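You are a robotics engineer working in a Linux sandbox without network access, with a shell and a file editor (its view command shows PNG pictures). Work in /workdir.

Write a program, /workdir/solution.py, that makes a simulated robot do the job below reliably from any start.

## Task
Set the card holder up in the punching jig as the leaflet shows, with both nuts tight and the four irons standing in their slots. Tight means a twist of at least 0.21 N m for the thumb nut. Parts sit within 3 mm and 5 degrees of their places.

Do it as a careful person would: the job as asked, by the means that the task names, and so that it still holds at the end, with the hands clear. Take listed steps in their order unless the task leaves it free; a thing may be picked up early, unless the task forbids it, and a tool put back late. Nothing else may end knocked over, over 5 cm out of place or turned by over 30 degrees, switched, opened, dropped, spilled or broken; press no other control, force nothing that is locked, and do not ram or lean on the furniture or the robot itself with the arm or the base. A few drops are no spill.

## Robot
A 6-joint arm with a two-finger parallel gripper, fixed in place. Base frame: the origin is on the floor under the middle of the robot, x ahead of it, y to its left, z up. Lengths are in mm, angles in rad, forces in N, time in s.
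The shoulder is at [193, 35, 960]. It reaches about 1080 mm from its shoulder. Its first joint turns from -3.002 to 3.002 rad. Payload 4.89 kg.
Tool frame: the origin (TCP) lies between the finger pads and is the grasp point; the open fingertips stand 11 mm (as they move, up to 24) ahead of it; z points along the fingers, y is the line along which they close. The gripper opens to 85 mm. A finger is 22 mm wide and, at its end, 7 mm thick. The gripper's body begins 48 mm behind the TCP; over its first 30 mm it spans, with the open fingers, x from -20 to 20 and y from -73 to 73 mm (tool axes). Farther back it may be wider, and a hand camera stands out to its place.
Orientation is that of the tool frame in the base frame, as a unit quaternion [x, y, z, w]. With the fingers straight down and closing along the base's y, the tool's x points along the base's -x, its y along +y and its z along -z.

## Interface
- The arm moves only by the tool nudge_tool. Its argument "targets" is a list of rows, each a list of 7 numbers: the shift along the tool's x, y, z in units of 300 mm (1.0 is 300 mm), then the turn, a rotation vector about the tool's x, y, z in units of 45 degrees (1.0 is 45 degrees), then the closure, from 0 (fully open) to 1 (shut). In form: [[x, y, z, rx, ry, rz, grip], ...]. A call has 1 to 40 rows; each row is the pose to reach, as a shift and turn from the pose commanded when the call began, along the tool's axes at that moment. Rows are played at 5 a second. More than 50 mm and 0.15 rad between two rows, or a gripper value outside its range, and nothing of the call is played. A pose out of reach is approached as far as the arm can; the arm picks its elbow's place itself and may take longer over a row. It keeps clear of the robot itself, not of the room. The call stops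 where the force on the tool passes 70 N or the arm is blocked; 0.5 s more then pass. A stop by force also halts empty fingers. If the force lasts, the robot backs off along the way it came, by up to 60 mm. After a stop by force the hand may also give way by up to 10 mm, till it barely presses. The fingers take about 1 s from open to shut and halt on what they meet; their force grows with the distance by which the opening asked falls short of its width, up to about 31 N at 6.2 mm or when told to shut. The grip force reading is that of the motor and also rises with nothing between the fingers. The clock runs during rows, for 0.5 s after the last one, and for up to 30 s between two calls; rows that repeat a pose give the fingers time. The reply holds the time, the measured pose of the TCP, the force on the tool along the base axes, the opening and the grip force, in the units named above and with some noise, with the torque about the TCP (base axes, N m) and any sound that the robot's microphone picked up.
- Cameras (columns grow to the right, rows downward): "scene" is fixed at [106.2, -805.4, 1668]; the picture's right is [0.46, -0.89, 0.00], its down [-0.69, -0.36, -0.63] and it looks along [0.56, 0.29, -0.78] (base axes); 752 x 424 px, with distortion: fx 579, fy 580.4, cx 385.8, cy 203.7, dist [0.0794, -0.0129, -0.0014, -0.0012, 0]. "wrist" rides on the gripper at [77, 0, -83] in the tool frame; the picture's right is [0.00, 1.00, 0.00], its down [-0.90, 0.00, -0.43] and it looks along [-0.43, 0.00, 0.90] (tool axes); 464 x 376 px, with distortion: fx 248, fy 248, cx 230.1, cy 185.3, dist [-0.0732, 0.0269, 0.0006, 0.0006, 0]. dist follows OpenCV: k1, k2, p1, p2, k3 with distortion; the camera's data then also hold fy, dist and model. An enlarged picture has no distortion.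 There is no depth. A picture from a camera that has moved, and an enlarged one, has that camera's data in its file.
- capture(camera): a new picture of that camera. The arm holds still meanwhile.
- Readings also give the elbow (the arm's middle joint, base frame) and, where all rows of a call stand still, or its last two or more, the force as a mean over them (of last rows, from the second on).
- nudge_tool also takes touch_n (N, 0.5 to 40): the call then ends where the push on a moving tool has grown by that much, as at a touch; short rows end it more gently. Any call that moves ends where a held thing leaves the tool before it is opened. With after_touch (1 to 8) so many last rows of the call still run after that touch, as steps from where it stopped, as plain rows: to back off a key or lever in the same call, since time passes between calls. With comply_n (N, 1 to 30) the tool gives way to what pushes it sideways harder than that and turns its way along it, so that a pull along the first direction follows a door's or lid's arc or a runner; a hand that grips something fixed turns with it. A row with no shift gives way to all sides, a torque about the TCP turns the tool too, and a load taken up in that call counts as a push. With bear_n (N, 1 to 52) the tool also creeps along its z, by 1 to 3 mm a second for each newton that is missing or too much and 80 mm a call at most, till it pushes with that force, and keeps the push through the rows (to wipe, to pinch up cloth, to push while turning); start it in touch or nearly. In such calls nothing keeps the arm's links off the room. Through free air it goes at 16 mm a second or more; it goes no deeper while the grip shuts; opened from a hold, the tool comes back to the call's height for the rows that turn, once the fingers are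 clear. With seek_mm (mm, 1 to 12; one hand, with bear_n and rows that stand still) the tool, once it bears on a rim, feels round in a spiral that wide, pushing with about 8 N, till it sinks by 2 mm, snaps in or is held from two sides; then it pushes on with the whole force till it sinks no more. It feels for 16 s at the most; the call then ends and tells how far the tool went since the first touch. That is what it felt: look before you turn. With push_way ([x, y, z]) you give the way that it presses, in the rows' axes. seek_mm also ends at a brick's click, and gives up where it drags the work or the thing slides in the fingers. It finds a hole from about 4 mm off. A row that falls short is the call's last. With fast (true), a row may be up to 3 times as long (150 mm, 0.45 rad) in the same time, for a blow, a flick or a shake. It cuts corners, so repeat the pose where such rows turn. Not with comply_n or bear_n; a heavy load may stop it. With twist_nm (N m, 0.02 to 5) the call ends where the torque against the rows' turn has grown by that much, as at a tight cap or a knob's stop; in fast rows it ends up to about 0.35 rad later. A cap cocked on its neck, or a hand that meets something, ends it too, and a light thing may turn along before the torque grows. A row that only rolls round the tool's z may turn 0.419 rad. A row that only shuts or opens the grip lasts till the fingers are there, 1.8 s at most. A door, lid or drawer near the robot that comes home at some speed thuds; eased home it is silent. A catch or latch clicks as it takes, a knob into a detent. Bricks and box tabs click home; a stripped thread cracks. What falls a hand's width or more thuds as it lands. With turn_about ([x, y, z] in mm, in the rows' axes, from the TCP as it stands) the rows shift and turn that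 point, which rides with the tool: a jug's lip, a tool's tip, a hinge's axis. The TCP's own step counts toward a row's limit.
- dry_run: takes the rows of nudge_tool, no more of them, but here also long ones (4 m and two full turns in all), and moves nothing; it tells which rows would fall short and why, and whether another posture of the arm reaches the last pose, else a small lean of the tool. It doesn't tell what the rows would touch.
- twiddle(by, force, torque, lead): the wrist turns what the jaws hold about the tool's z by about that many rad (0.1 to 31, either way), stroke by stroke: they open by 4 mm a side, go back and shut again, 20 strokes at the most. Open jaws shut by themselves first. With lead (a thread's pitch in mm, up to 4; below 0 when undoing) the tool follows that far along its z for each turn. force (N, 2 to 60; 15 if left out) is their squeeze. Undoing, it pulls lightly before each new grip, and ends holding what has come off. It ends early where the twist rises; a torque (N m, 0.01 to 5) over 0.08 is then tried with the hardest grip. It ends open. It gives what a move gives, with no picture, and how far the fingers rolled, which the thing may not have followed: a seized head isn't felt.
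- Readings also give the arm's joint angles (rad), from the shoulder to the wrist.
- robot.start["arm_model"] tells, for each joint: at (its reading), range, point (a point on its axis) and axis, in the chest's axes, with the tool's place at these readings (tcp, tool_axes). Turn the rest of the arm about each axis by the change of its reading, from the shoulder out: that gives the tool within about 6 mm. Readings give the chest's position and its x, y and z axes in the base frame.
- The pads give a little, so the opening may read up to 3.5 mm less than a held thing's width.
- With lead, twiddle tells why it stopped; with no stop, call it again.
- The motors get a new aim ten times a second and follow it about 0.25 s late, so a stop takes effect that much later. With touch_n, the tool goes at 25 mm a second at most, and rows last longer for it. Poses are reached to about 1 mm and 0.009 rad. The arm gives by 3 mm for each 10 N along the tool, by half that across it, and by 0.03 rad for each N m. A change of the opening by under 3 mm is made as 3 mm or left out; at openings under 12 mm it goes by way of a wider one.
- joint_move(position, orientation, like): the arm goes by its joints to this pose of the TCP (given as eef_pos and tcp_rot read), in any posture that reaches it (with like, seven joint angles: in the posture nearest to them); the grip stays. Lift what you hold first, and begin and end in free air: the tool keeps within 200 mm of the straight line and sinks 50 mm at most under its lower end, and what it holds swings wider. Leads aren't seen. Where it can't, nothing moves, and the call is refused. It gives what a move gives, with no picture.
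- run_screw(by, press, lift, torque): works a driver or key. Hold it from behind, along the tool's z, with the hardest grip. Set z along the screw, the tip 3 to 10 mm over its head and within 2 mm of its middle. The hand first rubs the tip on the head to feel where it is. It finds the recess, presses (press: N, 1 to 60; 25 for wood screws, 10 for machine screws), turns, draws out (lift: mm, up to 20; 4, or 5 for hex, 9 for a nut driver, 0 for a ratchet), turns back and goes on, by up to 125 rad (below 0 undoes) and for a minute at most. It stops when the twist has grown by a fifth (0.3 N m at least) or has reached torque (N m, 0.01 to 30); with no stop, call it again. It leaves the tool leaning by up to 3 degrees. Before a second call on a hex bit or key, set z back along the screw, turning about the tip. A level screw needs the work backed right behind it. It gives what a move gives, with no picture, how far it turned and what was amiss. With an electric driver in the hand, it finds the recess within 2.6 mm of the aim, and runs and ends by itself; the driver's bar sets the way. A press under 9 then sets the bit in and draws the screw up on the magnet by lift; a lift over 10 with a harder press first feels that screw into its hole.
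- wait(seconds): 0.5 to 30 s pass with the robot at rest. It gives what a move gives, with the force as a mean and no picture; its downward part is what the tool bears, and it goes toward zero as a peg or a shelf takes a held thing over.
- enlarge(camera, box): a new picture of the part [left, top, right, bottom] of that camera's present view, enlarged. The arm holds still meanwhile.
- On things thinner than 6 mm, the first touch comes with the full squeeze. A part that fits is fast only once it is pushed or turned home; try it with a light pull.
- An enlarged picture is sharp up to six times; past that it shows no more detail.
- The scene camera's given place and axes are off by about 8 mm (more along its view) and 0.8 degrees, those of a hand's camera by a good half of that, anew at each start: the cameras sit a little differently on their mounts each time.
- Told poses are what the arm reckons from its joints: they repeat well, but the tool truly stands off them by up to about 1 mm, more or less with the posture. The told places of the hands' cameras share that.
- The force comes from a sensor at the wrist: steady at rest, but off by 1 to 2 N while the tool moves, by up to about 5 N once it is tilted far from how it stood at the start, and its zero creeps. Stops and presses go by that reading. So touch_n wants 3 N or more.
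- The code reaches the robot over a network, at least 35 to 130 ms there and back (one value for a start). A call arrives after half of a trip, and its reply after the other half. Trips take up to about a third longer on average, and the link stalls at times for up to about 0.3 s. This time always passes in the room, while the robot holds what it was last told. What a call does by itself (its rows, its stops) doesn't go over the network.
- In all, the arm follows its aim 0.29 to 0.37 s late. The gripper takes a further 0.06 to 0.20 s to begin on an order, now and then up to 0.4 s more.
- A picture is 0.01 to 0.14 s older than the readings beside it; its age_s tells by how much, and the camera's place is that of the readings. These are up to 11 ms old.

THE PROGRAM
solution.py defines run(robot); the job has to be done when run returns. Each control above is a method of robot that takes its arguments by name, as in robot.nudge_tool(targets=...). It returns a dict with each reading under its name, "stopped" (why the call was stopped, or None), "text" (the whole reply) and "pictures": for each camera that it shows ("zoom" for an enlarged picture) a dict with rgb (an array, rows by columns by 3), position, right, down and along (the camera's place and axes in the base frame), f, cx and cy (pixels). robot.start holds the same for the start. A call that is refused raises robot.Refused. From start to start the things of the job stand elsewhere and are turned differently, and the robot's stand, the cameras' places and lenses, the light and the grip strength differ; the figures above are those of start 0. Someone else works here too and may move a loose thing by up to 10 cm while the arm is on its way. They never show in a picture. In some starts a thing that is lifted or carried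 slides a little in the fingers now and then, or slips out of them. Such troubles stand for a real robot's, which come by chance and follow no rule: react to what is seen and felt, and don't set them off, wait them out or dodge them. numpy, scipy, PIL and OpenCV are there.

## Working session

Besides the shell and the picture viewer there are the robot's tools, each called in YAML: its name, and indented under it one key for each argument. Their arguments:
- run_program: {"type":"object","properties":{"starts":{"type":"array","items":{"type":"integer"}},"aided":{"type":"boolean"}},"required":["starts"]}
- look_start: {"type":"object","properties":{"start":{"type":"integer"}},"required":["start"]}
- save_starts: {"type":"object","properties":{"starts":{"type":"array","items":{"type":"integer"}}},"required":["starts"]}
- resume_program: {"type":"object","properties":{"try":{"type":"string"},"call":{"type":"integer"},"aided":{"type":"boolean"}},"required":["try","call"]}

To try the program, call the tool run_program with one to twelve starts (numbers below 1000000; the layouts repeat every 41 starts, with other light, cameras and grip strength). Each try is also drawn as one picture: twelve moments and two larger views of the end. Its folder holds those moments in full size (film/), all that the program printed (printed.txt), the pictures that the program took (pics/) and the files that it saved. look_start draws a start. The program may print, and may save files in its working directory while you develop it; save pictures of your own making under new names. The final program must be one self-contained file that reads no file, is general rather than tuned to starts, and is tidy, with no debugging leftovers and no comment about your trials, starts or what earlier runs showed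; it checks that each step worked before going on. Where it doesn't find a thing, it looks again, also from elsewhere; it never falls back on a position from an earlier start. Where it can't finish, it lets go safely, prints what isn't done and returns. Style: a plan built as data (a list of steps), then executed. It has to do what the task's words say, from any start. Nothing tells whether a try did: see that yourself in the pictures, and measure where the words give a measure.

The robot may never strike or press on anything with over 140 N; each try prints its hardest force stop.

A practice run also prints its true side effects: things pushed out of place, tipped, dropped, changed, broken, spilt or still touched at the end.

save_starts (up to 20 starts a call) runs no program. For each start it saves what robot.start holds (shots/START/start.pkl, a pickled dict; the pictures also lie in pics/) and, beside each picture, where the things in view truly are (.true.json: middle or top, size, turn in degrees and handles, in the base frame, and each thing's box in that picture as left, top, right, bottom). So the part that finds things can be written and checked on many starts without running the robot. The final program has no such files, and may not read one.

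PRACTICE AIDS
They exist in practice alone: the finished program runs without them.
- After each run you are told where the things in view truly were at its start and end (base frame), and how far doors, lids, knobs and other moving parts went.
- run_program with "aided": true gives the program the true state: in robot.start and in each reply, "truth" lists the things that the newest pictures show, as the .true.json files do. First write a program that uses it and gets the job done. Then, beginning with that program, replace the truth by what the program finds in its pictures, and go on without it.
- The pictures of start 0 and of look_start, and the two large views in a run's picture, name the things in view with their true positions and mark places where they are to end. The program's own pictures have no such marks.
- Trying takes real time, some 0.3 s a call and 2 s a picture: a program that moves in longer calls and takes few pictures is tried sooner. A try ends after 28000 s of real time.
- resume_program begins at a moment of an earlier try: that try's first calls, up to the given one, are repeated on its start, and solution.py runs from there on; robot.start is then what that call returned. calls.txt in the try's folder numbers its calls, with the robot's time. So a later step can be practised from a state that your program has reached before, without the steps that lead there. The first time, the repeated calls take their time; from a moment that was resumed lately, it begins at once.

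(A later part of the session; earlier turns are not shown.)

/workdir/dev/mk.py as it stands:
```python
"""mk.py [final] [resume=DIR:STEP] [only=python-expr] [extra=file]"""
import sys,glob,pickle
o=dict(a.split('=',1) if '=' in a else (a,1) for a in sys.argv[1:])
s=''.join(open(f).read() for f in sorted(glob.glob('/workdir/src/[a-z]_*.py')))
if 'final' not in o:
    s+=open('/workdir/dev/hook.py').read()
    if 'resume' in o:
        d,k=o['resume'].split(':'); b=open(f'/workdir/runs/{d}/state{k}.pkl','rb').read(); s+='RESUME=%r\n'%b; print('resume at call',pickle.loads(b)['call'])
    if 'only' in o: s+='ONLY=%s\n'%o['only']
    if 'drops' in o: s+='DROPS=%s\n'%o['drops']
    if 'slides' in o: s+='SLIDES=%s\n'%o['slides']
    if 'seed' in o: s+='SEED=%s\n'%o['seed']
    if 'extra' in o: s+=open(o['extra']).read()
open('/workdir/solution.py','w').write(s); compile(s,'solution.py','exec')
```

```bash
cd /workdir && cat src/g_*.py
```

```text
# ---------------------------------------------------------------- the work

TRIES = 12
# Attempts to seat a part: the push, and how far the aim is shifted ahead of the camera and aside.
PROBES = ((5, 0, 0), (7, 0, 0), (7, 1.3, 0), (7, -1.3, 0), (7, 0, 1.1), (7, 0, -1.1), (9, 2.7, 0), (9, -2.7, 0), (9, 4.1, 0), (9, -4.1, 0))


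class Worker(Bench):
    """The steps of the plan."""

    # -------- choosing grasps

    def unease(self, tool, gap, tops, sweep=(0,)):
        """Small for an upright pose with room round the hand and with the wrist near its middle."""
        if not self.arm.reaches(raised(tool, 70)) or abs(tool[2, 1]) > 0.45:
            return 100.0
        worst = 0.0
        for each in (tool @ level(0, 0, 0, turn) for turn in sweep):
            points = self.hand(each, gap)
            upper = points[(points - each[:3, 3]) @ each[:3, 2] < -40]
            room = min(clearance(points, tops, 5), upper[:, 2].min() - self.table - 8)
            worst = max(worst, 0.5 * max(0, 16 - room) + 0.2 * self.arm.wrist_turn(each) ** 2)
        return worst + 3 * lean_of(tool) ** 2

    def seats(self, step):
        seat = self.places[JIG] @ (self.plate_shift if step.kind.is_iron() else np.eye(4)) @ step.seat
        return [seat @ level(0, 0, 0, turn) for turn in np.arange(0, 6, step.kind.period or math.pi)]

    def spare_seats(self, part):
        """Where the pad lay there is room to put a part down: an iron flat, a nut nearer to upright than it is."""
        kind = part.kind
        spot = self.places[LEATHER_TRAY] @ level(*PAD.homes[0][:2], TRAY_FLOOR - LEATHER_TRAY.height)
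        falls = kind.falls if kind.is_iron() else [(1.75 if tilt_of(part.pose) > 2.2 else 0, 0)]
        rolls = (0, math.pi) if kind.falls and falls[0][0] else (0,)
        return [spot @ level(0, 0, 0, yaw) @ kind.resting(tilt, roll + more)
                for yaw in np.arange(0, 6, math.pi if kind.period else math.pi / 4) for tilt, roll in falls for more in rolls]

    def landing(self, kind, seats, hold, but=None):
        """The easiest of these seats for a part that is held so, after its unease."""
        def unease(tool):
            sweep = (-1.2, 0, 1.2) if kind is NUT and lean_of(tool) < 0.1 else (0,)
            return self.unease(tool, kind.grip.release, self.obstacles(but, on_jig=lean_of(tool) > STEEP), sweep)

        return min(((unease(seat @ np.linalg.inv(hold)), seat) for seat in seats), key=lambda pair: pair[0])

    def best_grasp(self, part, seats):
        """The easiest pose of the tool for taking the part to one of these seats, after its unease."""
        kind, grip = part.kind, part.kind.grip
        tops, close_by = self.obstacles(but=part), self.surroundings(part)
        turns = np.arange(0, 6.2, math.pi if kind.period or 0.5 < tilt_of(part.pose) < 2.6 else math.pi / 12)
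        shifts = (0, -8, 8, -16, 16) if part.astray and kind.tray is LEATHER_TRAY else (0,)
        if fallen(part.pose):
            rounds, shifts = [np.arange(-1.05, 0.7, 0.15)], (0, -9, 9, 18, 30) if kind.is_iron() else (0,)
        else:
            rounds = [(-0.45, 0.45)] if part.astray and kind.height < 3 else [(lean,) for lean in (0, 0.12, 0.24, 0.36, 0.48)]
        best, landings = (math.inf, None), {}
        for leans in rounds:
            for lean, turn, shift in product(leans, turns, shifts):
                tool = part.grasp(turn, lean, shift)
                hold = part.hold(tool)
                unease = (self.unease(tool, grip.opening, tops) + 12 * abs(lean) * (not fallen(part.pose)) + 0.1 * abs(shift)
                          + 0.1 * abs(wrap(heading(tool) - heading(self.arm.aim))))
                if part.astray and unease < best[0]:
                    unease += 4 * max(0, 3 - clearance(carry(tool, fingertip_points(grip.opening, grip.width)), close_by, 2))
                    unease += 8 * sum(apart(tool, each) < 6 and abs(tool[:3, 1] @ each[:3, 1]) > 0.9 for each in part.blocked)
                if unease < best[0]:
                    key = tuple(hold.round(1).flat)
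                    landings[key] = landings.get(key) or self.landing(kind, seats, hold, but=part)
                    best = min(best, (unease + landings[key][0], tool), key=lambda pair: pair[0])
            if best[0] < 5:
                break
        return best

    # -------- taking

    def approach(self, part, tool):
        """Hover over the part and see it. Returns the tool's pose for the grasp, or None if the part is no longer there."""
        arm, kind, was = self.arm, part.kind, part.pose
        arm.opening = kind.grip.opening
        if fallen(was):
            self.travel(raised(tool, 35))
            return tool
        hover, over_irons = raised(tool, kind.grip.depth + 32), self.table + 160
        if kind.tray is IRON_TRAY and hover[2, 3] < over_irons - 20 and not part.astray:
            self.travel(at_height(hover, over_irons))
            if self.tray_has_moved(kind.tray):
                return None
        self.travel(hover)
        if arm.aim[2, 3] > hover[2, 3] + 1 and clearance(self.hand(hover, arm.opening), self.obstacles(but=part), 5) > 8:
            self.move(hover, stride=8, touch_n=5)
        view = self.look(carry(was, kind.outline.points), 8)
        pose, share = locate([view], kind.outline, was, kind.slop(), 14, 0.2 if kind.period else 0)
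        if share > kind.sure - 0.1 * part.astray:
            part.pose = upright(pose, kind.neck) if kind.sway else pose
            return part.pose @ seen_from(was, tool) if apart(pose, was) < 8 else None
        if part.astray or not self.tray_has_moved(kind.tray):
            part.lost_near = was
        return None

    def descend(self, tool, within, spare=0.0):
        """Bring the open fingers down to this pose, or onto what lies at most so far above it."""
        arm = self.arm
        way = UP - tool[:3, 1] * tool[2, 1]
        over = level(*(way * (arm.aim[2, 3] - tool[2, 3]) / way[2])) @ tool
        self.move(over, stride=10)
        arm.settle(over, (0, 0, 20), within)
        met = arm.move(level(*(way * (spare + 3))) @ tool, stride=4, touch_n=6) if spare else None
        met = met or arm.move(tool, stride=1.5 if spare else 4, touch_n=3 if spare else 6)
        if met and arm.pose[2, 3] > tool[2, 3] + spare:
            raise Trouble("the fingers met something on their way down")

    def grips(self, kind):
        arm, width = self.arm, kind.grip.width
        return arm.lost_at is None and max(width - 4.2, 0.85 * width, arm.opening + 1) < arm.gap < width + 2.2

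    def pick(self, part, tool):
        arm, kind, grip = self.arm, part.kind, part.kind.grip
        part.lost_near, part.blocked = part.pose, (*part.blocked, tool)
        self.descend(tool, 0.6, max(2.5, grip.depth - kind.height + 3) if part.astray else 0)
        arm.lost_at, part.blocked = None, ()
        arm.fingers(max(0.0, grip.width - grip.squeeze))
        if not self.grips(kind):
            raise Trouble(f"the fingers missed the {kind.name}")
        self.loose.remove(part)
        self.held, self.hold, part.lost_near = part, part.hold(arm.pose), None
        self.move(raised(arm.aim, 32), stride=10)

    def fetch(self, part, step):
        """Take the part. One that has fallen over goes by way of the leather tray if it cannot go straight to its seat."""
        for _ in range(8):
            if part.lost_near is not None:
                self.hunt(part, self.places[JIG] @ step.seat)
                if self.sits(part.pose, step):
                    return
            seats, spare = self.seats(step), self.spare_seats(part)
            unease, tool = self.best_grasp(part, seats)
            relay = fallen(part.pose) and (part.kind is NUT or unease > 5.5 and apart(part.pose, spare[0]) > 120)
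            if relay:
                unease, tool = self.best_grasp(part, spare)
            tool = self.approach(part, tool)
            if tool is not None:
                self.pick(part, tool)
                if not relay:
                    return
                self.put_down(spare)
        raise Trouble(f"the {part.kind.name} does not stay in sight")

    # -------- placing

    def see_held(self):
        """Measure how the part sits in the fingers: as it was taken, or else slid down in them.
        Of one that was taken up lying, the camera can tell little more than the grasp does."""
        arm, kind, guess = self.arm, self.held.kind, self.arm.pose @ self.hold
        shape, steep = kind.shape_in_hand(self.hold), lean_of(self.hold) > STEEP
        views = [self.look(carry(guess, shape.points), 8)]
        about = level(*carry(arm.pose, (0, 0, tip_reach(arm.gap) - kind.grip.depth / 2)), heading(arm.pose))
        tip, turn = 0.004 if kind is WASHER else 0.03, 0.03 if kind.period and not kind.front else 0
        if steep:
            pose, share = refine(views, shape, guess, (0.3, 1, 1, 0.01, 0.006, 0), 2.5, about)
        else:
            pose, share = locate(views, shape, guess, (2, 1, 0.15, tip / 3, tip, turn), 10, 0, about)
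            slides = [refine(views, shape, raised(guess, -drop), (0.1, 1, 4, tip / 3, 2 * tip, turn), 4, about)
                      for drop in np.arange(0, kind.purchase(), 4)]
            slid, slid_share = max(slides, key=lambda fit: fit[1] - 0.004 * (guess - fit[0])[2, 3])
            ahead, drop = abs((pose - guess)[:3, 3] @ about[:3, 0]), (guess - slid)[2, 3]
            if drop > -1 and slid_share > share + (max(-0.25, -0.07 * ahead) if ahead > 1.4 else 0.2 if drop < 4 else 0.05):
                pose, share = slid, slid_share
        if not self.grips(kind) or (share < kind.sure - 0.15 and not steep):
            raise Trouble(f"the {kind.name} is not in the fingers as it should be")
        if share > SEEN - 0.05:
            self.hold = seen_from(arm.pose, pose)

    def lead_in(self, step):
        """How far over its seat a part first meets its guides."""
        return step.kind.guide + step.kind.height - step.seat[2, 3]

    def bring(self, step):
        """Hold the part just over its guides. Returns the tool's pose that puts it on its seat."""
        arm, lead = self.arm, self.lead_in(step)

        def goal():
            seat, pose = self.landing(self.held.kind, self.seats(step), self.hold)[1], arm.pose @ self.hold
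            return seat @ seen_from(upright(pose, step.kind.height) if tilt_of(pose) < 0.02 else pose, arm.pose)

        self.travel_to_jig(lambda: raised(goal(), lead + 10))
        if arm.aim[2, 3] > goal()[2, 3] + lead + 25:
            self.see_held()
            self.move(at_height(goal(), arm.aim[2, 3]), stride=10)
            self.move(raised(goal(), lead + 12), stride=5, touch_n=5)
            self.glance_at_jig()
        self.see_held()
        return goal()

    def insert(self, step, goal, push):
        """Lower the part onto its guides and down them. Returns how far over its seat it came to rest."""
        arm = self.arm
        mouth = raised(goal, self.lead_in(step) + 4)
        self.move(at_height(goal, max(arm.aim[2, 3], mouth[2, 3])), stride=10)
        if not arm.move(mouth, stride=2.5, touch_n=4):
            arm.settle(mouth, carry(self.hold, (0, 0, -step.kind.height)), 0.22)
            arm.move(raised(goal, -2.5), stride=1.5, touch_n=push)
        if not self.grips(step.kind):
            raise Trouble(f"the {step.kind.name} has left the fingers")
        return arm.pose[2, 3] - goal[2, 3]

    def seat(self, step):
        """Put the held part on its seat. Where it catches, try again a little to one side."""
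        for push, ahead, aside in PROBES:
            goal = self.bring(step)
            short = self.insert(step, moved_by(goal, ahead, aside), push)
            if short < step.kind.slack:
                return
            self.move(raised(self.arm.aim, max(0, self.lead_in(step) - short) + 8), stride=5)
        raise Trouble(f"the {step.kind.name} does not go onto its seat")

    def lean_iron(self, step):
        """An iron cannot balance on its tip. Set against the wall of its slot that is nearer to its place, it stays nearly upright."""
        across = (self.arm.pose @ self.hold)[:2, 1]
        slot_off = (self.places[JIG] @ (self.plate_shift @ step.seat - step.seat))[:2, 3]
        self.move(level(*math.copysign(2.7, -slot_off @ across) * across, 0) @ self.arm.aim, stride=0.9)

    def release(self):
        """Open the fingers. Until it is seen again, the part counts as lost."""
        arm, part = self.arm, self.held
        if arm.lost_at is None:
            part.pose = arm.pose @ self.hold
        part.lost_near = part.pose if arm.lost_at is None else arm.lost_at
        self.held = None
        self.loose.insert(0, part)
        arm.fingers(max(part.kind.grip.release, min(FULL_GAP, arm.gap + 4)))
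        self.move(raised(arm.aim, part.kind.grip.depth + 32), stride=15)

    def put_down(self, seats):
        """Set the held part on the easiest of these seats. Where it meets a holder's rim, try again a little to one side."""
        arm = self.arm
        seated = self.landing(self.held.kind, seats, self.hold)[1] @ np.linalg.inv(self.hold)
        for goal in (moved_by(seated, ahead, aside) for _, ahead, aside in PROBES[1:]):
            self.travel(raised(goal, 12))
            if not arm.move(raised(goal, 8), stride=4, touch_n=4):
                arm.move(raised(goal, -4), stride=1.5, touch_n=3)
            if arm.lost_at is not None or arm.pose[2, 3] < goal[2, 3] + HOLDER_DEPTH - 2:
                break
        self.release()

    def sits(self, pose, step):
        off, (shift, twist) = seen_from(self.places[JIG] @ step.seat, pose), step.kind.play
        return (np.linalg.norm(off[:2, 3]) < shift and abs(off[2, 3]) < 2.5 and tilt_of(off) < 0.15
                and (not step.kind.period or abs(wrap(yaw_of(off), step.kind.period)) < twist))

    def confirm(self, step):
        """See that the part sits in its place. Returns its pose."""
        kind = step.kind
        if lean_of(self.arm.aim) > STEEP:
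            self.travel(self.vantage((self.places[JIG] @ step.seat)[:3, 3], JIG.height + step.seat[2, 3] + 60))
        for _ in range(2):
            seat = self.places[JIG] @ step.seat
            view = self.look(carry(seat, kind.outline.points), 8)
            pose, share = locate([view], kind.outline, seat, kind.slop(), 10, 0)
            if share - tinge(view, kind, pose) > kind.sure - 0.1 and self.sits(pose, step):
                return pose
            self.glance_at_jig()
        raise Trouble(f"the {kind.name} does not sit in its place")

    def lay(self, step):
        part = self.held or next(part for part in self.loose if part.kind is step.kind)
        if not self.held:
            self.fetch(part, step)
        if self.held:
            self.seat(step)
            if step.kind.is_iron():
                self.lean_iron(step)
            self.release()
            part.pose = self.confirm(step)
        if step.kind is PLATE:
            off = seen_from(self.places[JIG] @ step.seat, part.pose)
            self.plate_shift = level(*off[:2, 3], 0, yaw_of(off))
        self.loose.remove(part)
        self.seated.append(step)

    def smooth(self, step):
        """Feel both ends of a flat part. An end that hangs on a stud is stroked off it."""
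        self.places[JIG] = self.follow(JIG)[0]
        seat = self.places[JIG] @ step.seat
        for side in (-1, 1):
            if self.feel(carry(seat, (28 * side, -3, 0)), seat[:3, :3] @ (-3 * side, 0, -2.5)) > FLAT:
                raise Trouble(f"the {step.kind.name} does not lie flat")

    def gauge(self, step):
        """See from two sides how the clamped plate has come to lie on the jig."""
        self.places[JIG] = jig = self.follow(JIG)[0]
        views = []
        for aside in (-60, 60):
            self.travel(self.vantage(jig[:3, 3], 190, 0, aside))
            views.append(self.look(carry(jig, JIG.outline.points), 8))
        jig, jig_share = refine(views, JIG.outline, jig, SLIDING, 3)
        plate, plate_share = refine(views, PLATE.outline, jig @ step.seat, SLIDING, 3)
        if min(jig_share, plate_share) > SEEN and apart(plate, jig) < 2.5:
            self.places[JIG], self.plate_shift = jig, seen_from(jig, plate) @ np.linalg.inv(step.seat)

    # -------- the nuts

    def see_nut(self, step):
        """Hover over a nut on its stud. Returns the tool's pose for turning it, and how far it stands over its seat."""
        self.arm.opening, grasp = NUT.grip.opening, grasp_of(NUT)

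        def seat():
            return self.landing(NUT, self.seats(step), np.linalg.inv(grasp))[1]

        self.travel_to_jig(lambda: raised(seat() @ grasp, NUT_RUN + 26))
        views = [self.look(carry(seat(), NUT.outline.points), 12)]
        fits = [refine(views, NUT.outline, raised(seat(), rise), (0.3, 0.3, 4, 0, 0, 0), 3) for rise in (0, NUT_RUN / 2, NUT_RUN)]
        pose, share = max(fits, key=lambda fit: fit[1])
        if share < SEEN:
            raise Trouble("the nut is not on its stud")
        return at_height(seat(), pose[2, 3]) @ grasp, (pose - seat())[2, 3]

    def run_down(self, step):
        """Spin the nut down until it is about to bear. One that bears before the other is on may rock the plate."""
        why = None
        for _ in range(8):
            tool, rise = self.see_nut(step)
            if rise < 2 * THREAD_PITCH or (why and "twist" in why and rise < NUT_RUN / 2):
                return
            self.descend(tool, 0.35)
            why = self.arm.twiddle(by=2 * math.pi * min(2.5, rise / THREAD_PITCH - 0.6), force=15, torque=TIGHT, lead=THREAD_PITCH)
        raise Trouble("the nut does not go down")

    def wind(self, step, sweep, pace, torque):
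        """Turn the nut by strokes of the wrist until it answers with this torque. Returns how far over its seat it stood last."""
        arm = self.arm
        for _ in range(16):
            tool, rise = self.see_nut(step)
            wrist = arm.wrist_turn(tool)
            turns = np.clip(wrist + np.arange(-sweep / 2, sweep / 2, pace), -WRIST_RANGE, WRIST_RANGE) - wrist
            self.descend(tool @ level(0, 0, 0, turns[0]), 0.35)
            slack = arm.twist
            arm.fingers(0)
            why = arm.play([arm.aim @ level(0, 0, THREAD_PITCH * turn / (2 * math.pi), turn) for turn in turns - turns[0]], twist_nm=torque)
            firm = (why and "torque" in why) or abs(arm.twist - slack) > min(torque, TIGHT_ENOUGH)
            arm.fingers(NUT.grip.opening)
            self.move(raised(arm.aim, 30), stride=15)
            if firm:
                return rise
        raise Trouble("the nut does not come to a stop")

    def screw_home(self, step):
        self.wind(step, 2.4, 0.1, SNUG)

    def tighten(self, step):
        """The pads hold best just past a flat of the knurl, so a stroke is longer than from one flat to the next."""
        if self.wind(step, 0.7, 0.02, TIGHT) > NUT_RUN / 2:
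            raise Trouble("the nut has stopped too high")

    # -------- the plan

    def put_away(self):
        """Put down what the hand holds: an iron held from above in its holder, anything else in the leather tray."""
        part = self.held
        if part.kind.is_iron() and lean_of(self.hold) < STEEP:
            return self.put_down([part.home, part.home @ level(0, 0, 0, math.pi)])
        self.put_down(self.spare_seats(part if lean_of(self.hold) > STEEP else replace(part, pose=part.home)))

    def recover(self, afresh):
        """Get the hand free after a step went wrong; to start afresh, put down what it holds."""
        arm = self.arm
        if self.held and not self.grips(self.held.kind):
            arm.lost_at = arm.pose if arm.lost_at is None else arm.lost_at
            return self.release()
        if not self.held and arm.opening < arm.gap + 1:
            arm.fingers(min(FULL_GAP, arm.gap + 8))
        arm.move(raised(arm.aim, 40), stride=10)
        if self.held and afresh:
            self.put_away()

    def perform(self, step):
        """Do a step, trying again where it goes wrong. Returns whether it is done."""
        action = {"survey": lambda _: self.survey(), "lay": self.lay, "start": self.lay, "stand": self.lay,
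                  "smooth": self.smooth, "run down": self.run_down, "screw home": self.screw_home,
                  "tighten": self.tighten, "retighten": self.tighten, "gauge": self.gauge}[step.action]
        for count in range(TRIES):
            try:
                action(step)
                return True
            except self.setbacks as trouble:
                print(f"{step}: {trouble}")
                with suppress(*self.setbacks):
                    self.recover(afresh=count % 2)
        return False

    def withdraw(self):
        arm = self.arm
        with suppress(*self.setbacks):
            if self.held:
                self.put_away()
        with suppress(self.robot.Refused):
            arm.move(at_height(arm.aim, max(arm.aim[2, 3], min(self.table + 250, arm.ceiling(arm.aim)))), stride=20)


def run(robot):
    worker = Worker(robot)
    for index, step in enumerate(PLAN):
        if not worker.perform(step):
            print("Not done: " + "; ".join(map(str, PLAN[index:])))
            break
    worker.withdraw()
```

```bash
cd /workdir && cat dev/hook.py && tail -5 solution.py | cut -c1-300 && cat dev/sum.py && cat dev/ends.py && cat dev/y5.py && ls runs | tail -12
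```

```text
# ================= dev hook
import pickle, time, sys
_LOG=open('log.txt','w',buffering=1)
_TR=open('truth.pkl','wb')
def show(p): return '[%.1f %.1f %.1f y%.1f t%.1f]'%(*p[:3,3],math.degrees(yaw_of(p)),math.degrees(tilt_of(p)))
class Proxy:
    def __init__(s,r): s.r=r; s.start=r.start; s.Refused=r.Refused; s.n=0; s.truth={}; s.t=0; s.pic=0
    def __getattr__(s,name):
        def call(**k):
            fake=False
            if name=='nudge_tool' and ARMED[0] and W[0].held and np.abs(k['targets'][-1][:3]).max()>.003:
                rows=k['targets']; ARMED[0]-=len(rows)
                if ARMED[0]<=0:
                    i=max(0,ARMED[0]+len(rows)-1); ARMED[0]=0; fake=True; rows=(rows+rows[-1:]*5)[:min(40,i+5)]
                    k['targets']=[r[:6]+[r[6] if j<i else max(0,1-(W[0].arm.gap+14)/85)] for j,r in enumerate(rows)]
            rep=getattr(s.r,name)(**k); s.n+=1
            if fake: rep['stopped']='INJECTED: the held thing left the tool'
            pass; s.t=rep.get('time',s.t)
            why=rep.get('stopped')
            if why and "row's line" not in why: log('   STOP',name,why[:70],rep.get('eef_pos'))
            if 'twist_nm' in k or (name=='twiddle' and why): log('   MOMENT',rep['moment'],rep['finger_gap'],rep['finger_force'])
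            snd=[l for l in rep['text'].split('\n') if 'sound' in l.lower() or 'heard' in l.lower() or 'microphone' in l.lower()]
            if snd: log('   SOUND',snd[0][:120])
            if rep.get('truth'):
                s.last=rep['truth']
                if name=='enlarge': pickle.dump((s.n,rep['truth']),_TR); _TR.flush()
                for t in rep['truth']:
                    same=s.truth.setdefault(t['name'],[]); c=np.array(t['centre'])
                    if not any(np.linalg.norm(c-o)<2.5 for o in same):
                        if len(same)>=(2 if any(w in t['name'] for w in('washer','nut','stitching')) else 1) and name in('enlarge','capture') and not(W[0] and W[0].held and W[0].held.kind.name==t['name']): log('   TRUTH',t['name'],t['centre'],t['yaw'],t.get('tilt'))
                        same.append(c)
            return rep
        return call
P=[None]; W=[None]; ARMED=[0]; DROPS={}
def log(*a): print('%3d %4.0fs'%(P[0].n,P[0].t),*a,file=_LOG)
def true_near(name,pose,h):
    c=carry(pose,(0,0,-h/2)); L=[t for t in getattr(P[0],'last',[]) if t['name']==name]
    if not L: return ''
    t=min(L,key=lambda t:np.linalg.norm(c-t['centre']))
    return 'T%s y%.0f t%s'%(np.round(np.r_[t['centre'][:2]-c[:2],t['centre'][2]-c[2] if fallen(pose) else t['foot_top_z'][0]-c[2]+h/2],1),wrap(t['yaw']-math.degrees(yaw_of(pose)),180),t.get('tilt'))
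PRE=[None]; NF=[6]
def wrapm(cls,name,after):
    f=getattr(cls,name)
    def g(s,*a,**k):
        pre=None if getattr(s,'hold',None) is None else s.hold.copy()
        PRE[0]=pre if name=='see_held' else PRE[0]
        r=f(s,*a,**k); after(s,a,r,pre); return r
    setattr(cls,name,g)
_refine=refine; _locate=locate; LAST=[0,None]; FITS=[]
def locate(*a):
    r=_locate(*a); LAST[:]=r[1],r[0]; return r
def refine(*a):
    r=_refine(*a); FITS.append((a[2],)+r); del FITS[:-14]; return r
def BEST(): return max(FITS[-NF[0]:],key=lambda f:f[2])
def slid(s): return 'steady %.2f'%LAST[0]+' drop %.1f'%(s.hold[2,3]-PRE[0][2,3])+' ahead %.1f'%(s.hold[0,3]-PRE[0][0,3])+' best %.2f'%max([f[2] for f in FITS if np.allclose(f[1],s.arm.pose@s.hold)] or [-1])
_settle=Arm.settle
def settle(s,g,pt,w):
    n=P[0].n; _settle(s,g,pt,w)
    if w<.3 and P[0].n-n>8: log('  settle',P[0].n-n,np.round((carry(s.pose,pt)-carry(g,pt))[:2],2))
Arm.settle=settle
wrapm(Bench,'find_fixtures',lambda s,a,r,p:log('fixtures',*[show(x) for x in s.places.values()]))
wrapm(Bench,'survey',lambda s,a,r,p:log('survey',np.round(s.mount*[1,1,1,1e3,1e3,1e3],1),*[f.name[:4]+show(x) for f,x in s.places.items()],true_near(JIG.name,s.places[JIG],14)))
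wrapm(Bench,'glance',lambda s,a,r,p:log(' glance',a[0].name,'%.2f'%LAST[0],show(seen_from(s.places[a[0]],LAST[1]))) if r is None or LAST[0]<.35 or apart(r,s.places[a[0]])>(.9 if a[0] is JIG else 3) else None)
wrapm(Worker,'best_grasp',lambda s,a,r,p:log(' grasp unease %.1f lean %.2f wrist %.1f'%(r[0],lean_of(r[1]),s.arm.wrist_turn(r[1]))) if r[0]>4 or lean_of(r[1])>.05 else None)
wrapm(Worker,'approach',lambda s,a,r,p:log(' found' if r is not None else ' NOT FOUND',show(a[0].pose),'%.2f'%LAST[0],true_near(a[0].kind.name,a[0].pose,a[0].kind.height)))
wrapm(Worker,'see_held',lambda s,a,r,p:log(' held','' if np.allclose(s.arm.pose@s.hold,LAST[1]) else 'SLID',slid(s),'gap',s.arm.gap,true_near(s.held.kind.name,s.arm.pose@s.hold,s.held.kind.height)))
wrapm(Worker,'insert',lambda s,a,r,p:log(' insert short %.1f'%r,np.round((s.arm.pose-a[1])[:2,3],1),s.arm.reply['wrist_force']))
wrapm(Worker,'confirm',lambda s,a,r,p:log(' placed',show(seen_from(s.places[JIG]@a[0].seat,LAST[1])),'%.2f'%LAST[0],true_near(a[0].kind.name,s.places[JIG]@a[0].seat,a[0].kind.height)))
wrapm(Worker,'see_nut',lambda s,a,r,p:log(' nut rise %.1f'%r[1],*['%.2f'%f[2] for f in FITS[-3:]]))
wrapm(Worker,'put_down',lambda s,a,r,p:log(' put down',show(s.loose[0].pose)))
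wrapm(Bench,'study',lambda s,a,r,p:NF.__setitem__(0,6 if fallen(a[1]) else 11) or log(' study',show(a[1]),'->','OK' if r is not None else 'no',show(BEST()[1]),'%.2f'%BEST()[2],true_near(a[0].name,BEST()[1],a[0].height)))
_gauge=Worker.gauge
def gauge(s,step):
    was=s.plate_shift; j=s.places[JIG]; _gauge(s,step); log(' gauge',show(was),'->',show(s.plate_shift),'jig',show(seen_from(j,s.places[JIG])),'%.2f %.2f'%(FITS[-2][2],FITS[-1][2]),true_near(JIG.name,s.places[JIG],14),true_near(PLATE.name,s.places[JIG]@s.plate_shift@PLATE_SEAT,26.1))
Worker.gauge=gauge
wrapm(Bench,'feel',lambda s,a,r,p:log(' feel %.1f'%r))
wrapm(Worker,'lean_iron',lambda s,a,r,p:log(' lean',s.arm.reply['wrist_force'],np.round((s.arm.pose-s.arm.aim)[:3,3],1)))
wrapm(Bench,'leads',lambda s,a,r,p:log(' leads',*['%.0f,%.0f,t%.0f'%(*carry(x,(0,0,-a[0].height/2))[:2],math.degrees(tilt_of(x))) for x in r]))
_perform=Worker.perform
def perform(s,step):
    KI={k:i for i,k in enumerate(KINDS)}
    st=dict(mount=s.mount,table=s.table,places={f.name:p for f,p in s.places.items()},leaflet=s.leaflet,loose=[(KI[p.kind],p.home,p.pose,p.astray,p.lost_near) for p in s.loose],seated=[PLAN.index(x) for x in s.seated],step=PLAN.index(step),call=P[0].n,model=P[0].start['arm_model'],lens={**P[0].start['pictures']['wrist'],'rgb':None},lens_tool=s.lens_tool,opening=s.arm.opening,shift=s.plate_shift)
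    pickle.dump(st,open('state%d.pkl'%PLAN.index(step),'wb'))
    log('STEP',PLAN.index(step),step,'(real %.0fs)'%(time.time()-T0)); return _perform(s,step)
Worker.perform=perform
_print=print
def print(*a,**k):
    if 'file' not in k: log('PRINT',str(a[0])[:150])
    _print(*([str(a[0])[:150]] if 'file' not in k else a),**k)
_run=run; _init=Bench.__init__; T0=time.time()
RESUME=None
def init(s,robot):
    W[0]=s
    if RESUME:
        st=pickle.loads(RESUME); robot.start['arm_model']=st['model']; robot.start['pictures']={'wrist':{**st['lens'],'rgb':np.zeros((376,464,3),np.uint8)}}
    _init(s,robot)
    if RESUME:
        s.mount,s.table,s.leaflet,s.lens_tool=st['mount'],st['table'],st['leaflet'],st['lens_tool']; s.arm.opening=st['opening']; s.plate_shift=st.get('shift',np.eye(4) if st['step']>4 else None)
        s.places={f:st['places'][f.name] for f in (JIG,LEATHER_TRAY,IRON_TRAY)}; s.loose=[Part(KINDS[i],*p) for i,*p in st['loose']]; s.seated=[PLAN[i] for i in st['seated']]
        P[0].n=st['call']; FIRST[0]=st['step']
Bench.__init__=init
FIRST=[0]; SEED=0; ONLY=None
_perform2=Worker.perform
def perform2(s,step):
    i=PLAN.index(step)
    if i<FIRST[0] or (i and ONLY is not None and i not in ONLY): return True
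    ARMED[0]=DROPS.get(i,0)
    if isinstance(ARMED[0],tuple): ARMED[0]=int(np.random.default_rng([i,SEED,int(abs(s.lens_tool[0,3]*10)),int(abs(P[0].start['pictures']['wrist']['f']*100))]).integers(*ARMED[0])); log('DROP at row',ARMED[0])
    ok=_perform2(s,step)
    if not ok and DROPS and i>5:
        log('PRINT FAILED STEP'); s.withdraw(); s.loose=[p for p in s.loose if p.lost_near is None]; return True
    return ok
Worker.perform=perform2
def run(robot):
    P[0]=Proxy(robot); _run(P[0]); log('END real %.0fs'%(time.time()-T0))
SLIDES={}; CUR=[0]; _pick=Worker.pick
def pick(s,part,tool):
    d=SLIDES.pop(CUR[0],0)
    if isinstance(d,tuple): d=float(np.random.default_rng([CUR[0],SEED,int(abs(s.lens_tool[0,3]*10)),int(abs(P[0].start['pictures']['wrist']['f']*100))]).uniform(*d))
    _pick(s,part,raised(tool,d))
    if d: s.hold=level(0,0,-d)@s.hold; log('SLIDE injected %.1f'%d)
Worker.pick=pick
_perform3=Worker.perform
def perform3(s,step): CUR[0]=PLAN.index(step); return _perform3(s,step)
Worker.perform=perform3
Worker.pick=pick
_perform3=Worker.perform
def perform3(s,step): CUR[0]=PLAN.index(step); return _perform3(s,step)
Worker.perform=perform3
SLIDES={1:(0,4),6:(0,11),9:(0,8),11:(0,8),20:(3,21),21:(3,21),22:(3,21),23:(3,21)}
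"""sum.py RUN : only the unusual lines of each log"""
import sys,glob,re
for f in sorted(glob.glob(f'/workdir/runs/{sys.argv[1]}_start*/log.txt')):
    print('==',f.split('/')[-2]); step=''; 
    for l in open(f):
        l=l.rstrip(); m=re.search(r'STEP (\d+)',l)
        if m: step=m.group(1); continue
        odd=any(w in l for w in('PRINT','NOT FOUND','study','leads','glance','SLID','put down','SOUND','left the tool','END','gauge [','DROP'))
        m=re.search(r'insert short (\S+)',l); odd|=bool(m and float(m.group(1))>3.2)
        m=re.search(r'(found|placed) \[.*?\] (\S+)',l); odd|=bool(m and float(m.group(2))<.62)
        m=re.search(r'steady\[.*?\](\S+) slid\[.*?\](\S+)',l); odd|=bool(m and max(float(m.group(1)),float(m.group(2)))<.55)
        m=re.search(r'unease (\S+)',l); odd|=bool(m and float(m.group(1))>7)
        if odd: print(step,l[:165])
"""ends.py < rows: start; jig x y yaw; then name x y z yaw ..."""
import sys,math,numpy as np
S={'pad':[(0,0,769,0)],'back':[(0,0,775,0)],'pock':[(0,-14.4,777,0)],'plate':[(0,0,798,0)],'w':[(-54.55,-14,785,None),(54.55,-14,785,None)],
   'n':[(-45.5,19,828,90),(45.5,19,828,90)],'W':[(-16,-28,830,0),(16,-28,830,0)],'nut':[(-54.55,-14,803,None),(54.55,-14,803,None)]}
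for l in sys.stdin:
    if not l.strip(): continue
    p=[q.split() for q in l.split(';')]; jx,jy,ja=map(float,p[1]); a=math.radians(ja); R=np.array([[math.cos(a),math.sin(a)],[-math.sin(a),math.cos(a)]]); out=[]
    for q in p[2:]:
        x,y,z,yaw=map(float,q[1:]); v=R@(x-jx,y-jy); s=min(S[q[0]],key=lambda s:np.hypot(*(v-s[:2]))); d=np.linalg.norm(np.r_[v-s[:2],z-s[2]]); per=360 if q[0] in('pock','plate') else 180
        t=0 if s[3] is None else (yaw-ja-s[3]+per/2)%per-per/2
        out.append('%s %.1f%s'%(q[0],d,'/%d°'%t if abs(t)>1 else ''))
    print(p[0][0],' '.join(out))
import pickle,sys,glob,numpy as np,math
def last(run):
    f=open(f'{run}/truth.pkl','rb'); L=[]
    while True:
        try: L.append(pickle.load(f))
        except EOFError: break
    return L
for run in sorted(sum([glob.glob(f'/workdir/runs/{r}_start*') for r in sys.argv[1:]],[])):
    L=last(run); jig=[t for n,T in L for t in T if t['name']=='punching jig'][-1]
    a=math.radians(jig['yaw']); R=np.array([[math.cos(a),math.sin(a)],[-math.sin(a),math.cos(a)]])
    out={}
    for n,T in L[-3:]:
        for t in T:
            if 'stitching' in t['name']:
                p=R@(np.array(t['centre'][:2])-jig['centre'][:2])
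                seats=[(s*45.5,19) if 'narrow' in t['name'] else (s*16,-28) for s in(-1,1)]
                s=min(seats,key=lambda s:np.linalg.norm(p-s)); d=p-s
                if np.linalg.norm(d)<15: out[s]='(%.1f %.1f t%s)'%(*d,t.get('tilt'))
    print(run[-12:],*[out[k] for k in sorted(out)])
if len(sys.argv)==2: print([t for t in L[-1][1] if 'stitching' in t['name']][0])
049_start24
049_start26
049_start28
050_start26
051_start166
051_start170
051_start175
051_start179
051_start183
051_start186
051_start190
051_start192
```

```bash
cd /workdir && mkdir -p tmp/src_v7 && cp src/*.py tmp/src_v7/ && python3 dev/mk.py slides='{6:(0,11),9:(0,8),20:(3,21),22:(3,21),23:(3,21)}' drops='{21:(5,40)}' seed=3 && tail -4 solution.py | cut -c1-200 && nproc && free -g | head -2 && df -h /workdir | tail -1
```

```text
Worker.perform=perform3
DROPS={21:(5,40)}
SLIDES={6:(0,11),9:(0,8),20:(3,21),22:(3,21),23:(3,21)}
SEED=3
2
               total        used        free      shared  buff/cache   available
Mem:               3           0           3           0           0           3
/dev/vda        252G  2.2G   79G   3% /
```

run_program:
  starts: [206,209,213,217,221,228]
  aided: true

```text
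start 206: the program ran to its end; ended at 1119 s after 551 calls; force stops 0; side effects: none; picture: runs/052_start206/film.png
truly, at the start (base frame, mm): punching jig middle [670.0, -310.0, 775.0], turned -90.0 degrees; punching pad middle [638.0, 118.0, 760.0], turned -88.0 degrees; tan back panel middle [637.0, -7.0, 764.0], turned -92.0 degrees; brown pocket panel middle [637.0, -132.0, 764.0], turned -87.0 degrees; clear guide plate middle [611.0, -510.0, 779.0], turned -89.0 degrees; fibre washer middle [536.0, -466.0, 765.0], turned -89.0 degrees; fibre washer middle [536.0, -516.0, 765.0], turned -89.0 degrees; narrow stitching iron middle [534.0, -656.0, 807.0], turned -89.0 degrees; narrow stitching iron middle [533.0, -566.0, 807.0], turned -89.0 degrees; wide stitching iron middle [534.0, -701.0, 807.0], turned -89.0 degrees; wide stitching iron middle [533.0, -611.0, 807.0], turned -89.0 degrees; thumb nut middle [617.0, -630.0, 770.0], turned -89.0 degrees; thumb nut middle [618.0, -690.0, 770.0], turned -89.0 degrees; leather tray middle [637.0, -7.0, 756.0], turned -90.0 degrees
truly, at the end (base frame, mm): punching jig middle [670.0, -310.0, 775.0], turned -90.0 degrees; punching pad middle [670.0, -310.0, 769.0], turned -90.0 degrees; tan back panel middle [670.0, -310.0, 775.0], turned -90.0 degrees; brown pocket panel middle [656.0, -310.0, 777.0], turned -90.0 degrees; clear guide plate middle [670.0, -311.0, 798.0], turned -90.0 degrees; fibre washer middle [655.0, -256.0, 785.0], turned -29.0 degrees; fibre washer middle [655.0, -365.0, 785.0], turned -30.0 degrees; narrow stitching iron middle [689.0, -357.0, 828.0], turned 0.0 degrees; narrow stitching iron middle [689.0, -264.0, 828.0], turned 0.0 degrees; wide stitching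 iron middle [643.0, -327.0, 830.0], turned -90.0 degrees; wide stitching iron middle [643.0, -295.0, 830.0], turned -90.0 degrees; thumb nut middle [656.0, -255.0, 803.0], turned -26.0 degrees; thumb nut middle [656.0, -365.0, 803.0], turned -9.0 degrees; iron tray middle [581.0, -580.0, 765.0], turned -90.0 degrees; tape backing scrap middle [938.0, -401.0, 750.0], its own corners [[922.0, -399.0, 750.0], [923.0, -408.0, 750.0], [952.0, -403.0, 750.0], [950.0, -396.0, 750.0]], 100% lying open; leather tray middle [637.0, -7.0, 756.0], turned -90.0 degrees
stand the right narrow stitching iron: the arm stopped: INJECTED: the held thing left the tool

start 209: the program ran to its end; ended at 1168 s after 544 calls; force stops 0; side effects: none; picture: runs/052_start209/film.png
truly, at the start (base frame, mm): punching jig middle [640.0, -359.0, 775.0], turned -8.0 degrees; punching pad middle [629.0, 50.0, 760.0], turned -85.0 degrees; tan back panel middle [635.0, -75.0, 764.0], turned -89.0 degrees; brown pocket panel middle [642.0, -200.0, 764.0], turned -84.0 degrees; clear guide plate middle [614.0, -593.0, 779.0], turned -91.0 degrees; fibre washer middle [540.0, -546.0, 765.0], turned -91.0 degrees; fibre washer middle [539.0, -596.0, 765.0], turned -91.0 degrees; narrow stitching iron middle [532.0, -736.0, 807.0], turned -91.0 degrees; narrow stitching iron middle [534.0, -646.0, 807.0], turned -91.0 degrees; wide stitching iron middle [531.0, -781.0, 807.0], turned -91.0 degrees; wide stitching iron middle [533.0, -691.0, 807.0], turned -91.0 degrees; thumb nut middle [616.0, -713.0, 770.0], turned -91.0 degrees; thumb nut middle [615.0, -773.0, 770.0], turned -91.0 degrees; iron tray middle [582.0, -662.0, 765.0], turned -91.0 degrees
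truly, at the end (base frame, mm): punching jig middle [640.0, -359.0, 775.0], turned -8.0 degrees; punching pad middle [640.0, -359.0, 769.0], turned -8.0 degrees; tan back panel middle [640.0, -359.0, 775.0], turned -8.0 degrees; brown pocket panel middle [637.0, -373.0, 777.0], turned -8.0 degrees; clear guide plate middle [639.0, -359.0, 798.0], turned -9.0 degrees; fibre washer middle [691.0, -380.0, 785.0], turned -98.0 degrees; narrow stitching iron middle [688.0, -348.0, 828.0], turned -99.0 degrees; narrow stitching iron middle [598.0, -334.0, 828.0], turned -99.0 degrees; wide stitching iron middle [651.0, -388.0, 830.0], turned -9.0 degrees; wide stitching iron middle [620.0, -383.0, 830.0], turned -9.0 degrees; thumb nut middle [584.0, -365.0, 803.0], turned -129.0 degrees; thumb nut middle [692.0, -381.0, 803.0], turned -105.0 degrees; iron tray middle [581.0, -663.0, 765.0], turned -92.0 degrees; tape backing scrap middle [938.0, -451.0, 750.0], its own corners [[922.0, -449.0, 750.0], [923.0, -458.0, 750.0], [952.0, -453.0, 750.0], [950.0, -446.0, 750.0]], 100% lying open; leather tray middle [635.0, -75.0, 756.0], turned -87.0 degrees; pencil middle [974.0, -438.0, 754.0], turned -176.0 degrees
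stand the right narrow stitching iron: the arm stopped: INJECTED: the held thing left the tool

start 213: the program ran to its end; ended at 1149 s after 564 calls; force stops 0; side effects: none; picture: runs/052_start213/film.png
truly, at the start (base frame, mm): punching jig middle [221.0, 693.0, 775.0], turned 9.0 degrees; punching pad middle [-231.0, 655.0, 760.0], turned -9.0 degrees; tan back panel middle [-108.0, 631.0, 764.0], turned -13.0 degrees; brown pocket panel middle [14.0, 607.0, 764.0], turned -8.0 degrees; clear guide plate middle [410.0, 620.0, 779.0], turned 0.0 degrees; fibre washer middle [365.0, 545.0, 765.0], turned 0.0 degrees; fibre washer middle [415.0, 545.0, 765.0], turned 0.0 degrees; narrow stitching iron middle [555.0, 541.0, 807.0], turned 0.0 degrees; narrow stitching iron middle [465.0, 541.0, 807.0], turned 0.0 degrees; wide stitching iron middle [600.0, 541.0, 807.0], turned 0.0 degrees; wide stitching iron middle [510.0, 541.0, 807.0], turned 0.0 degrees; thumb nut middle [530.0, 625.0, 770.0], turned 0.0 degrees; thumb nut middle [590.0, 625.0, 770.0], turned 0.0 degrees; iron tray middle [480.0, 590.0, 765.0], turned 0.0 degrees
truly, at the end (base frame, mm): punching jig middle [221.0, 693.0, 775.0], turned 10.0 degrees; punching pad middle [221.0, 693.0, 769.0], turned -170.0 degrees; tan back panel middle [222.0, 693.0, 775.0], turned -170.0 degrees; brown pocket panel middle [224.0, 679.0, 777.0], turned 10.0 degrees; clear guide plate middle [221.0, 693.0, 798.0], turned 10.0 degrees; fibre washer middle [278.0, 688.0, 785.0], turned 70.0 degrees; narrow stitching iron middle [261.0, 719.0, 828.0], turned 100.0 degrees; narrow stitching iron middle [175.0, 704.0, 828.0], turned 100.0 degrees; wide stitching iron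 middle [242.0, 667.0, 830.0], turned 10.0 degrees; wide stitching iron middle [211.0, 661.0, 830.0], turned 10.0 degrees; thumb nut middle [170.0, 670.0, 803.0], turned 74.0 degrees; thumb nut middle [277.0, 688.0, 803.0], turned 107.0 degrees; iron tray middle [480.0, 589.0, 765.0], turned 0.0 degrees; tape backing scrap middle [301.0, 938.0, 750.0], its own corners [[299.0, 922.0, 750.0], [308.0, 923.0, 750.0], [303.0, 952.0, 750.0], [296.0, 950.0, 750.0]], 100% lying open; pencil middle [288.0, 974.0, 754.0], turned -86.0 degrees; punching leaflet middle [607.0, 775.0, 883.0], turned -12.0 degrees
stand the right narrow stitching iron: the arm stopped: INJECTED: the held thing left the tool

start 217: the program ran to its end; ended at 1093 s after 557 calls; force stops 0; side effects: none; picture: runs/052_start217/film.png
truly, at the start (base frame, mm): punching jig middle [236.0, 622.0, 775.0], turned -81.0 degrees; punching pad middle [-223.0, 641.0, 760.0], turned 2.0 degrees; tan back panel middle [-98.0, 642.0, 764.0], turned -2.0 degrees; brown pocket panel middle [27.0, 643.0, 764.0], turned 3.0 degrees; clear guide plate middle [412.0, 625.0, 779.0], turned -4.0 degrees; fibre washer middle [361.0, 553.0, 765.0], turned -4.0 degrees; fibre washer middle [411.0, 550.0, 765.0], turned -4.0 degrees; narrow stitching iron middle [550.0, 535.0, 807.0], turned -4.0 degrees; narrow stitching iron middle [461.0, 542.0, 807.0], turned -4.0 degrees; wide stitching iron middle [595.0, 532.0, 807.0], turned -4.0 degrees; wide stitching iron middle [506.0, 539.0, 807.0], turned -4.0 degrees; thumb nut middle [532.0, 621.0, 770.0], turned -4.0 degrees; thumb nut middle [591.0, 617.0, 770.0], turned -4.0 degrees; leather tray middle [-98.0, 642.0, 756.0], turned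 0.0 degrees; double-sided tape roll middle [-256.0, 891.0, 758.0], turned 0.0 degrees
truly, at the end (base frame, mm): punching jig middle [236.0, 622.0, 775.0], turned -81.0 degrees; punching pad middle [236.0, 622.0, 769.0], turned -81.0 degrees; tan back panel middle [236.0, 622.0, 775.0], turned 99.0 degrees; brown pocket panel middle [223.0, 620.0, 777.0], turned -81.0 degrees; clear guide plate middle [236.0, 622.0, 798.0], turned -82.0 degrees; fibre washer middle [214.0, 674.0, 785.0], turned -22.0 degrees; narrow stitching iron middle [262.0, 579.0, 828.0], turned 8.0 degrees; narrow stitching iron middle [249.0, 669.0, 828.0], turned 8.0 degrees; wide stitching iron middle [212.0, 603.0, 830.0], turned 98.0 degrees; wide stitching iron middle [207.0, 635.0, 830.0], turned 98.0 degrees; thumb nut middle [214.0, 674.0, 803.0], turned -16.0 degrees; thumb nut middle [231.0, 566.0, 803.0], turned -15.0 degrees; iron tray middle [480.0, 586.0, 765.0], turned -5.0 degrees; leather tray middle [-98.0, 642.0, 756.0], turned 0.0 degrees; tape backing scrap middle [301.0, 938.0, 750.0], its own corners [[299.0, 922.0, 750.0], [308.0, 923.0, 750.0], [303.0, 952.0, 750.0], [296.0, 950.0, 750.0]], 100% lying open; pencil middle [288.0, 974.0, 754.0], turned -86.0 degrees
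stand the right narrow stitching iron: the arm stopped: INJECTED: the held thing left the tool

start 221: the program ran to its end; ended at 1202 s after 625 calls; force stops 0; side effects: none; picture: runs/052_start221/film.png
truly, at the start (base frame, mm): punching jig middle [693.0, 325.0, 775.0], turned -45.0 degrees; punching pad middle [305.0, 593.0, 760.0], turned -43.0 degrees; tan back panel middle [394.0, 505.0, 764.0], turned -47.0 degrees; brown pocket panel middle [482.0, 417.0, 764.0], turned -42.0 degrees; clear guide plate middle [798.0, 140.0, 779.0], turned -48.0 degrees; fibre washer middle [712.0, 124.0, 765.0], turned -48.0 degrees; fibre washer middle [746.0, 86.0, 765.0], turned -48.0 degrees; narrow stitching iron middle [836.0, -21.0, 807.0], turned -48.0 degrees; narrow stitching iron middle [776.0, 46.0, 807.0], turned -48.0 degrees; wide stitching iron middle [866.0, -54.0, 807.0], turned -48.0 degrees; wide stitching iron middle [806.0, 13.0, 807.0], turned -48.0 degrees; thumb nut middle [882.0, 54.0, 770.0], turned -48.0 degrees; thumb nut middle [922.0, 9.0, 770.0], turned -48.0 degrees; leather tray middle [394.0, 505.0, 756.0], turned -45.0 degrees
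truly, at the end (base frame, mm): punching jig middle [693.0, 325.0, 775.0], turned -45.0 degrees; punching pad middle [693.0, 325.0, 769.0], turned 135.0 degrees; tan back panel middle [693.0, 326.0, 775.0], turned -45.0 degrees; brown pocket panel middle [683.0, 315.0, 777.0], turned -45.0 degrees; clear guide plate middle [693.0, 326.0, 798.0], turned -45.0 degrees; fibre washer middle [644.0, 354.0, 785.0], turned 15.0 degrees; fibre washer middle [721.0, 276.0, 785.0], turned 15.0 degrees; narrow stitching iron middle [739.0, 306.0, 828.0], turned 45.0 degrees; narrow stitching iron middle [675.0, 370.0, 828.0], turned 45.0 degrees; wide stitching iron middle [683.0, 294.0, 830.0], turned -45.0 degrees; wide stitching iron middle [661.0, 316.0, 830.0], turned -45.0 degrees; thumb nut middle [644.0, 354.0, 803.0], turned 22.0 degrees; thumb nut middle [721.0, 277.0, 803.0], turned 22.0 degrees; iron tray middle [821.0, 66.0, 765.0], turned -49.0 degrees; tape backing scrap middle [947.0, 450.0, 750.0], its own corners [[934.0, 440.0, 750.0], [941.0, 435.0, 750.0], [958.0, 459.0, 750.0], [952.0, 462.0, 750.0]], 100% lying open; pencil middle [963.0, 485.0, 754.0], turned -131.0 degrees
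stand the right narrow stitching iron: the arm stopped: INJECTED: the held thing left the tool

start 228: the program ran to its end; ended at 1799 s after 1113 calls; force stops 0; side effects: none; picture: runs/052_start228/film.png
truly, at the start (base frame, mm): punching jig middle [820.0, -313.0, 775.0], turned 157.0 degrees; punching pad middle [750.0, 147.0, 760.0], turned -95.0 degrees; tan back panel middle [735.0, 23.0, 764.0], turned -99.0 degrees; brown pocket panel middle [720.0, -101.0, 764.0], turned -94.0 degrees; clear guide plate middle [715.0, -513.0, 779.0], turned -93.0 degrees; fibre washer middle [643.0, -463.0, 765.0], turned -93.0 degrees; fibre washer middle [640.0, -513.0, 765.0], turned -93.0 degrees; narrow stitching iron middle [628.0, -653.0, 807.0], turned -93.0 degrees; narrow stitching iron middle [633.0, -563.0, 807.0], turned -93.0 degrees; wide stitching iron middle [625.0, -698.0, 807.0], turned -93.0 degrees; wide stitching iron middle [630.0, -608.0, 807.0], turned -93.0 degrees; thumb nut middle [713.0, -633.0, 770.0], turned -93.0 degrees; thumb nut middle [710.0, -693.0, 770.0], turned -93.0 degrees
truly, at the end (base frame, mm): punching jig middle [820.0, -314.0, 775.0], turned 156.0 degrees; punching pad middle [820.0, -314.0, 769.0], turned 156.0 degrees; tan back panel middle [820.0, -314.0, 775.0], turned 156.0 degrees; brown pocket panel middle [825.0, -300.0, 777.0], turned 156.0 degrees; clear guide plate middle [820.0, -314.0, 798.0], turned 156.0 degrees; fibre washer middle [875.0, -323.0, 785.0], turned -143.0 degrees; fibre washer middle [776.0, -278.0, 787.0], turned -143.0 degrees; narrow stitching iron middle [772.0, -313.0, 828.0], turned -114.0 degrees; narrow stitching iron middle [855.0, -350.0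, 828.0], turned -114.0 degrees; wide stitching iron middle [816.0, -282.0, 830.0], turned -24.0 degrees; wide stitching iron middle [846.0, -295.0, 830.0], turned -24.0 degrees; thumb nut middle [876.0, -323.0, 803.0], turned -125.0 degrees; thumb nut middle [688.0, -689.0, 767.0], turned -107.0 degrees; tape backing scrap middle [1038.0, -401.0, 750.0], its own corners [[1022.0, -399.0, 750.0], [1023.0, -408.0, 750.0], [1052.0, -403.0, 750.0], [1050.0, -396.0, 750.0]], 100% lying open; leather card holder middle [1056.0, -182.0, 751.0], turned -69.0 degrees; pencil middle [1074.0, -388.0, 754.0], turned -176.0 degrees
stud
run down the right thumb nut: the nut is not on its stud
run down the right thumb nut: the nut is not on its stud
run down the right thumb nut: the nut is not on its stud
screw home the right thumb nut: the nut is not on its stud
screw home the right thumb nut: the nut is not on its stud
screw home the right thumb nut: the nut is not on its stud
screw home the right thumb nut: the nut is not on its stud
screw home the right thumb nut: the nut is not on its stud
screw home the right thumb nut: the nut is not on its stud
screw home the right thumb nut: the nut is not on its stud
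screw home the right thumb nut: the nut is not on its stud
screw home the right thumb nut: the nut is not on its stud
screw home the right thumb nut: the nut is not on its stud
screw home the right thumb nut: the nut is not on its stud
screw home the right thumb nut: the nut is not on its stud
tighten the right thumb nut: the nut is not on its stud
tighten the right thumb nut: the nut is not on its stud
tighten the right thumb nut: the nut is not on its stud
tighten the right thumb nut: the nut is not on its stud
tighten the right thumb nut: the nut is not on its stud
tighten the right thumb nut: the nut is not on its stud
tighten the right thumb nut: the nut is not on its stud
tighten the right thumb nut: the nut is not on its stud
tighten the right thumb nut: the nut is not on its stud
tighten the right thumb nut: the nut is not on its stud
tighten the right thumb nut: the nut is not on its stud
tighten the right thumb nut: the nut is not on its stud
retighten the right thumb nut: the nut is not on its stud
retighten the right thumb nut: the nut is not on its stud
retighten the right thumb nut: the nut is not on its stud
retighten the right thumb nut: the nut is not on its stud
retighten the right thumb nut: the nut is not on its stud
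retighten the right thumb nut: the nut is not on its stud
retighten the right thumb nut: the nut is not on its stud
retighten the right thumb nut: the nut is not on its stud
retighten the right thumb nut: the nut is not on its stud
retighten the right thumb nut: the nut is not on its stud
retighten the right thumb nut: the nut is not on its stud
retighten the right thumb nut: the nut is not on its stud
stand the right narrow stitching iron: the arm stopped: INJECTED: the held thing left the tool
stand the right narrow stitching iron: the fingers met something on their way down
stand the right narrow stitching iron: the arm stopped: it fell short
```

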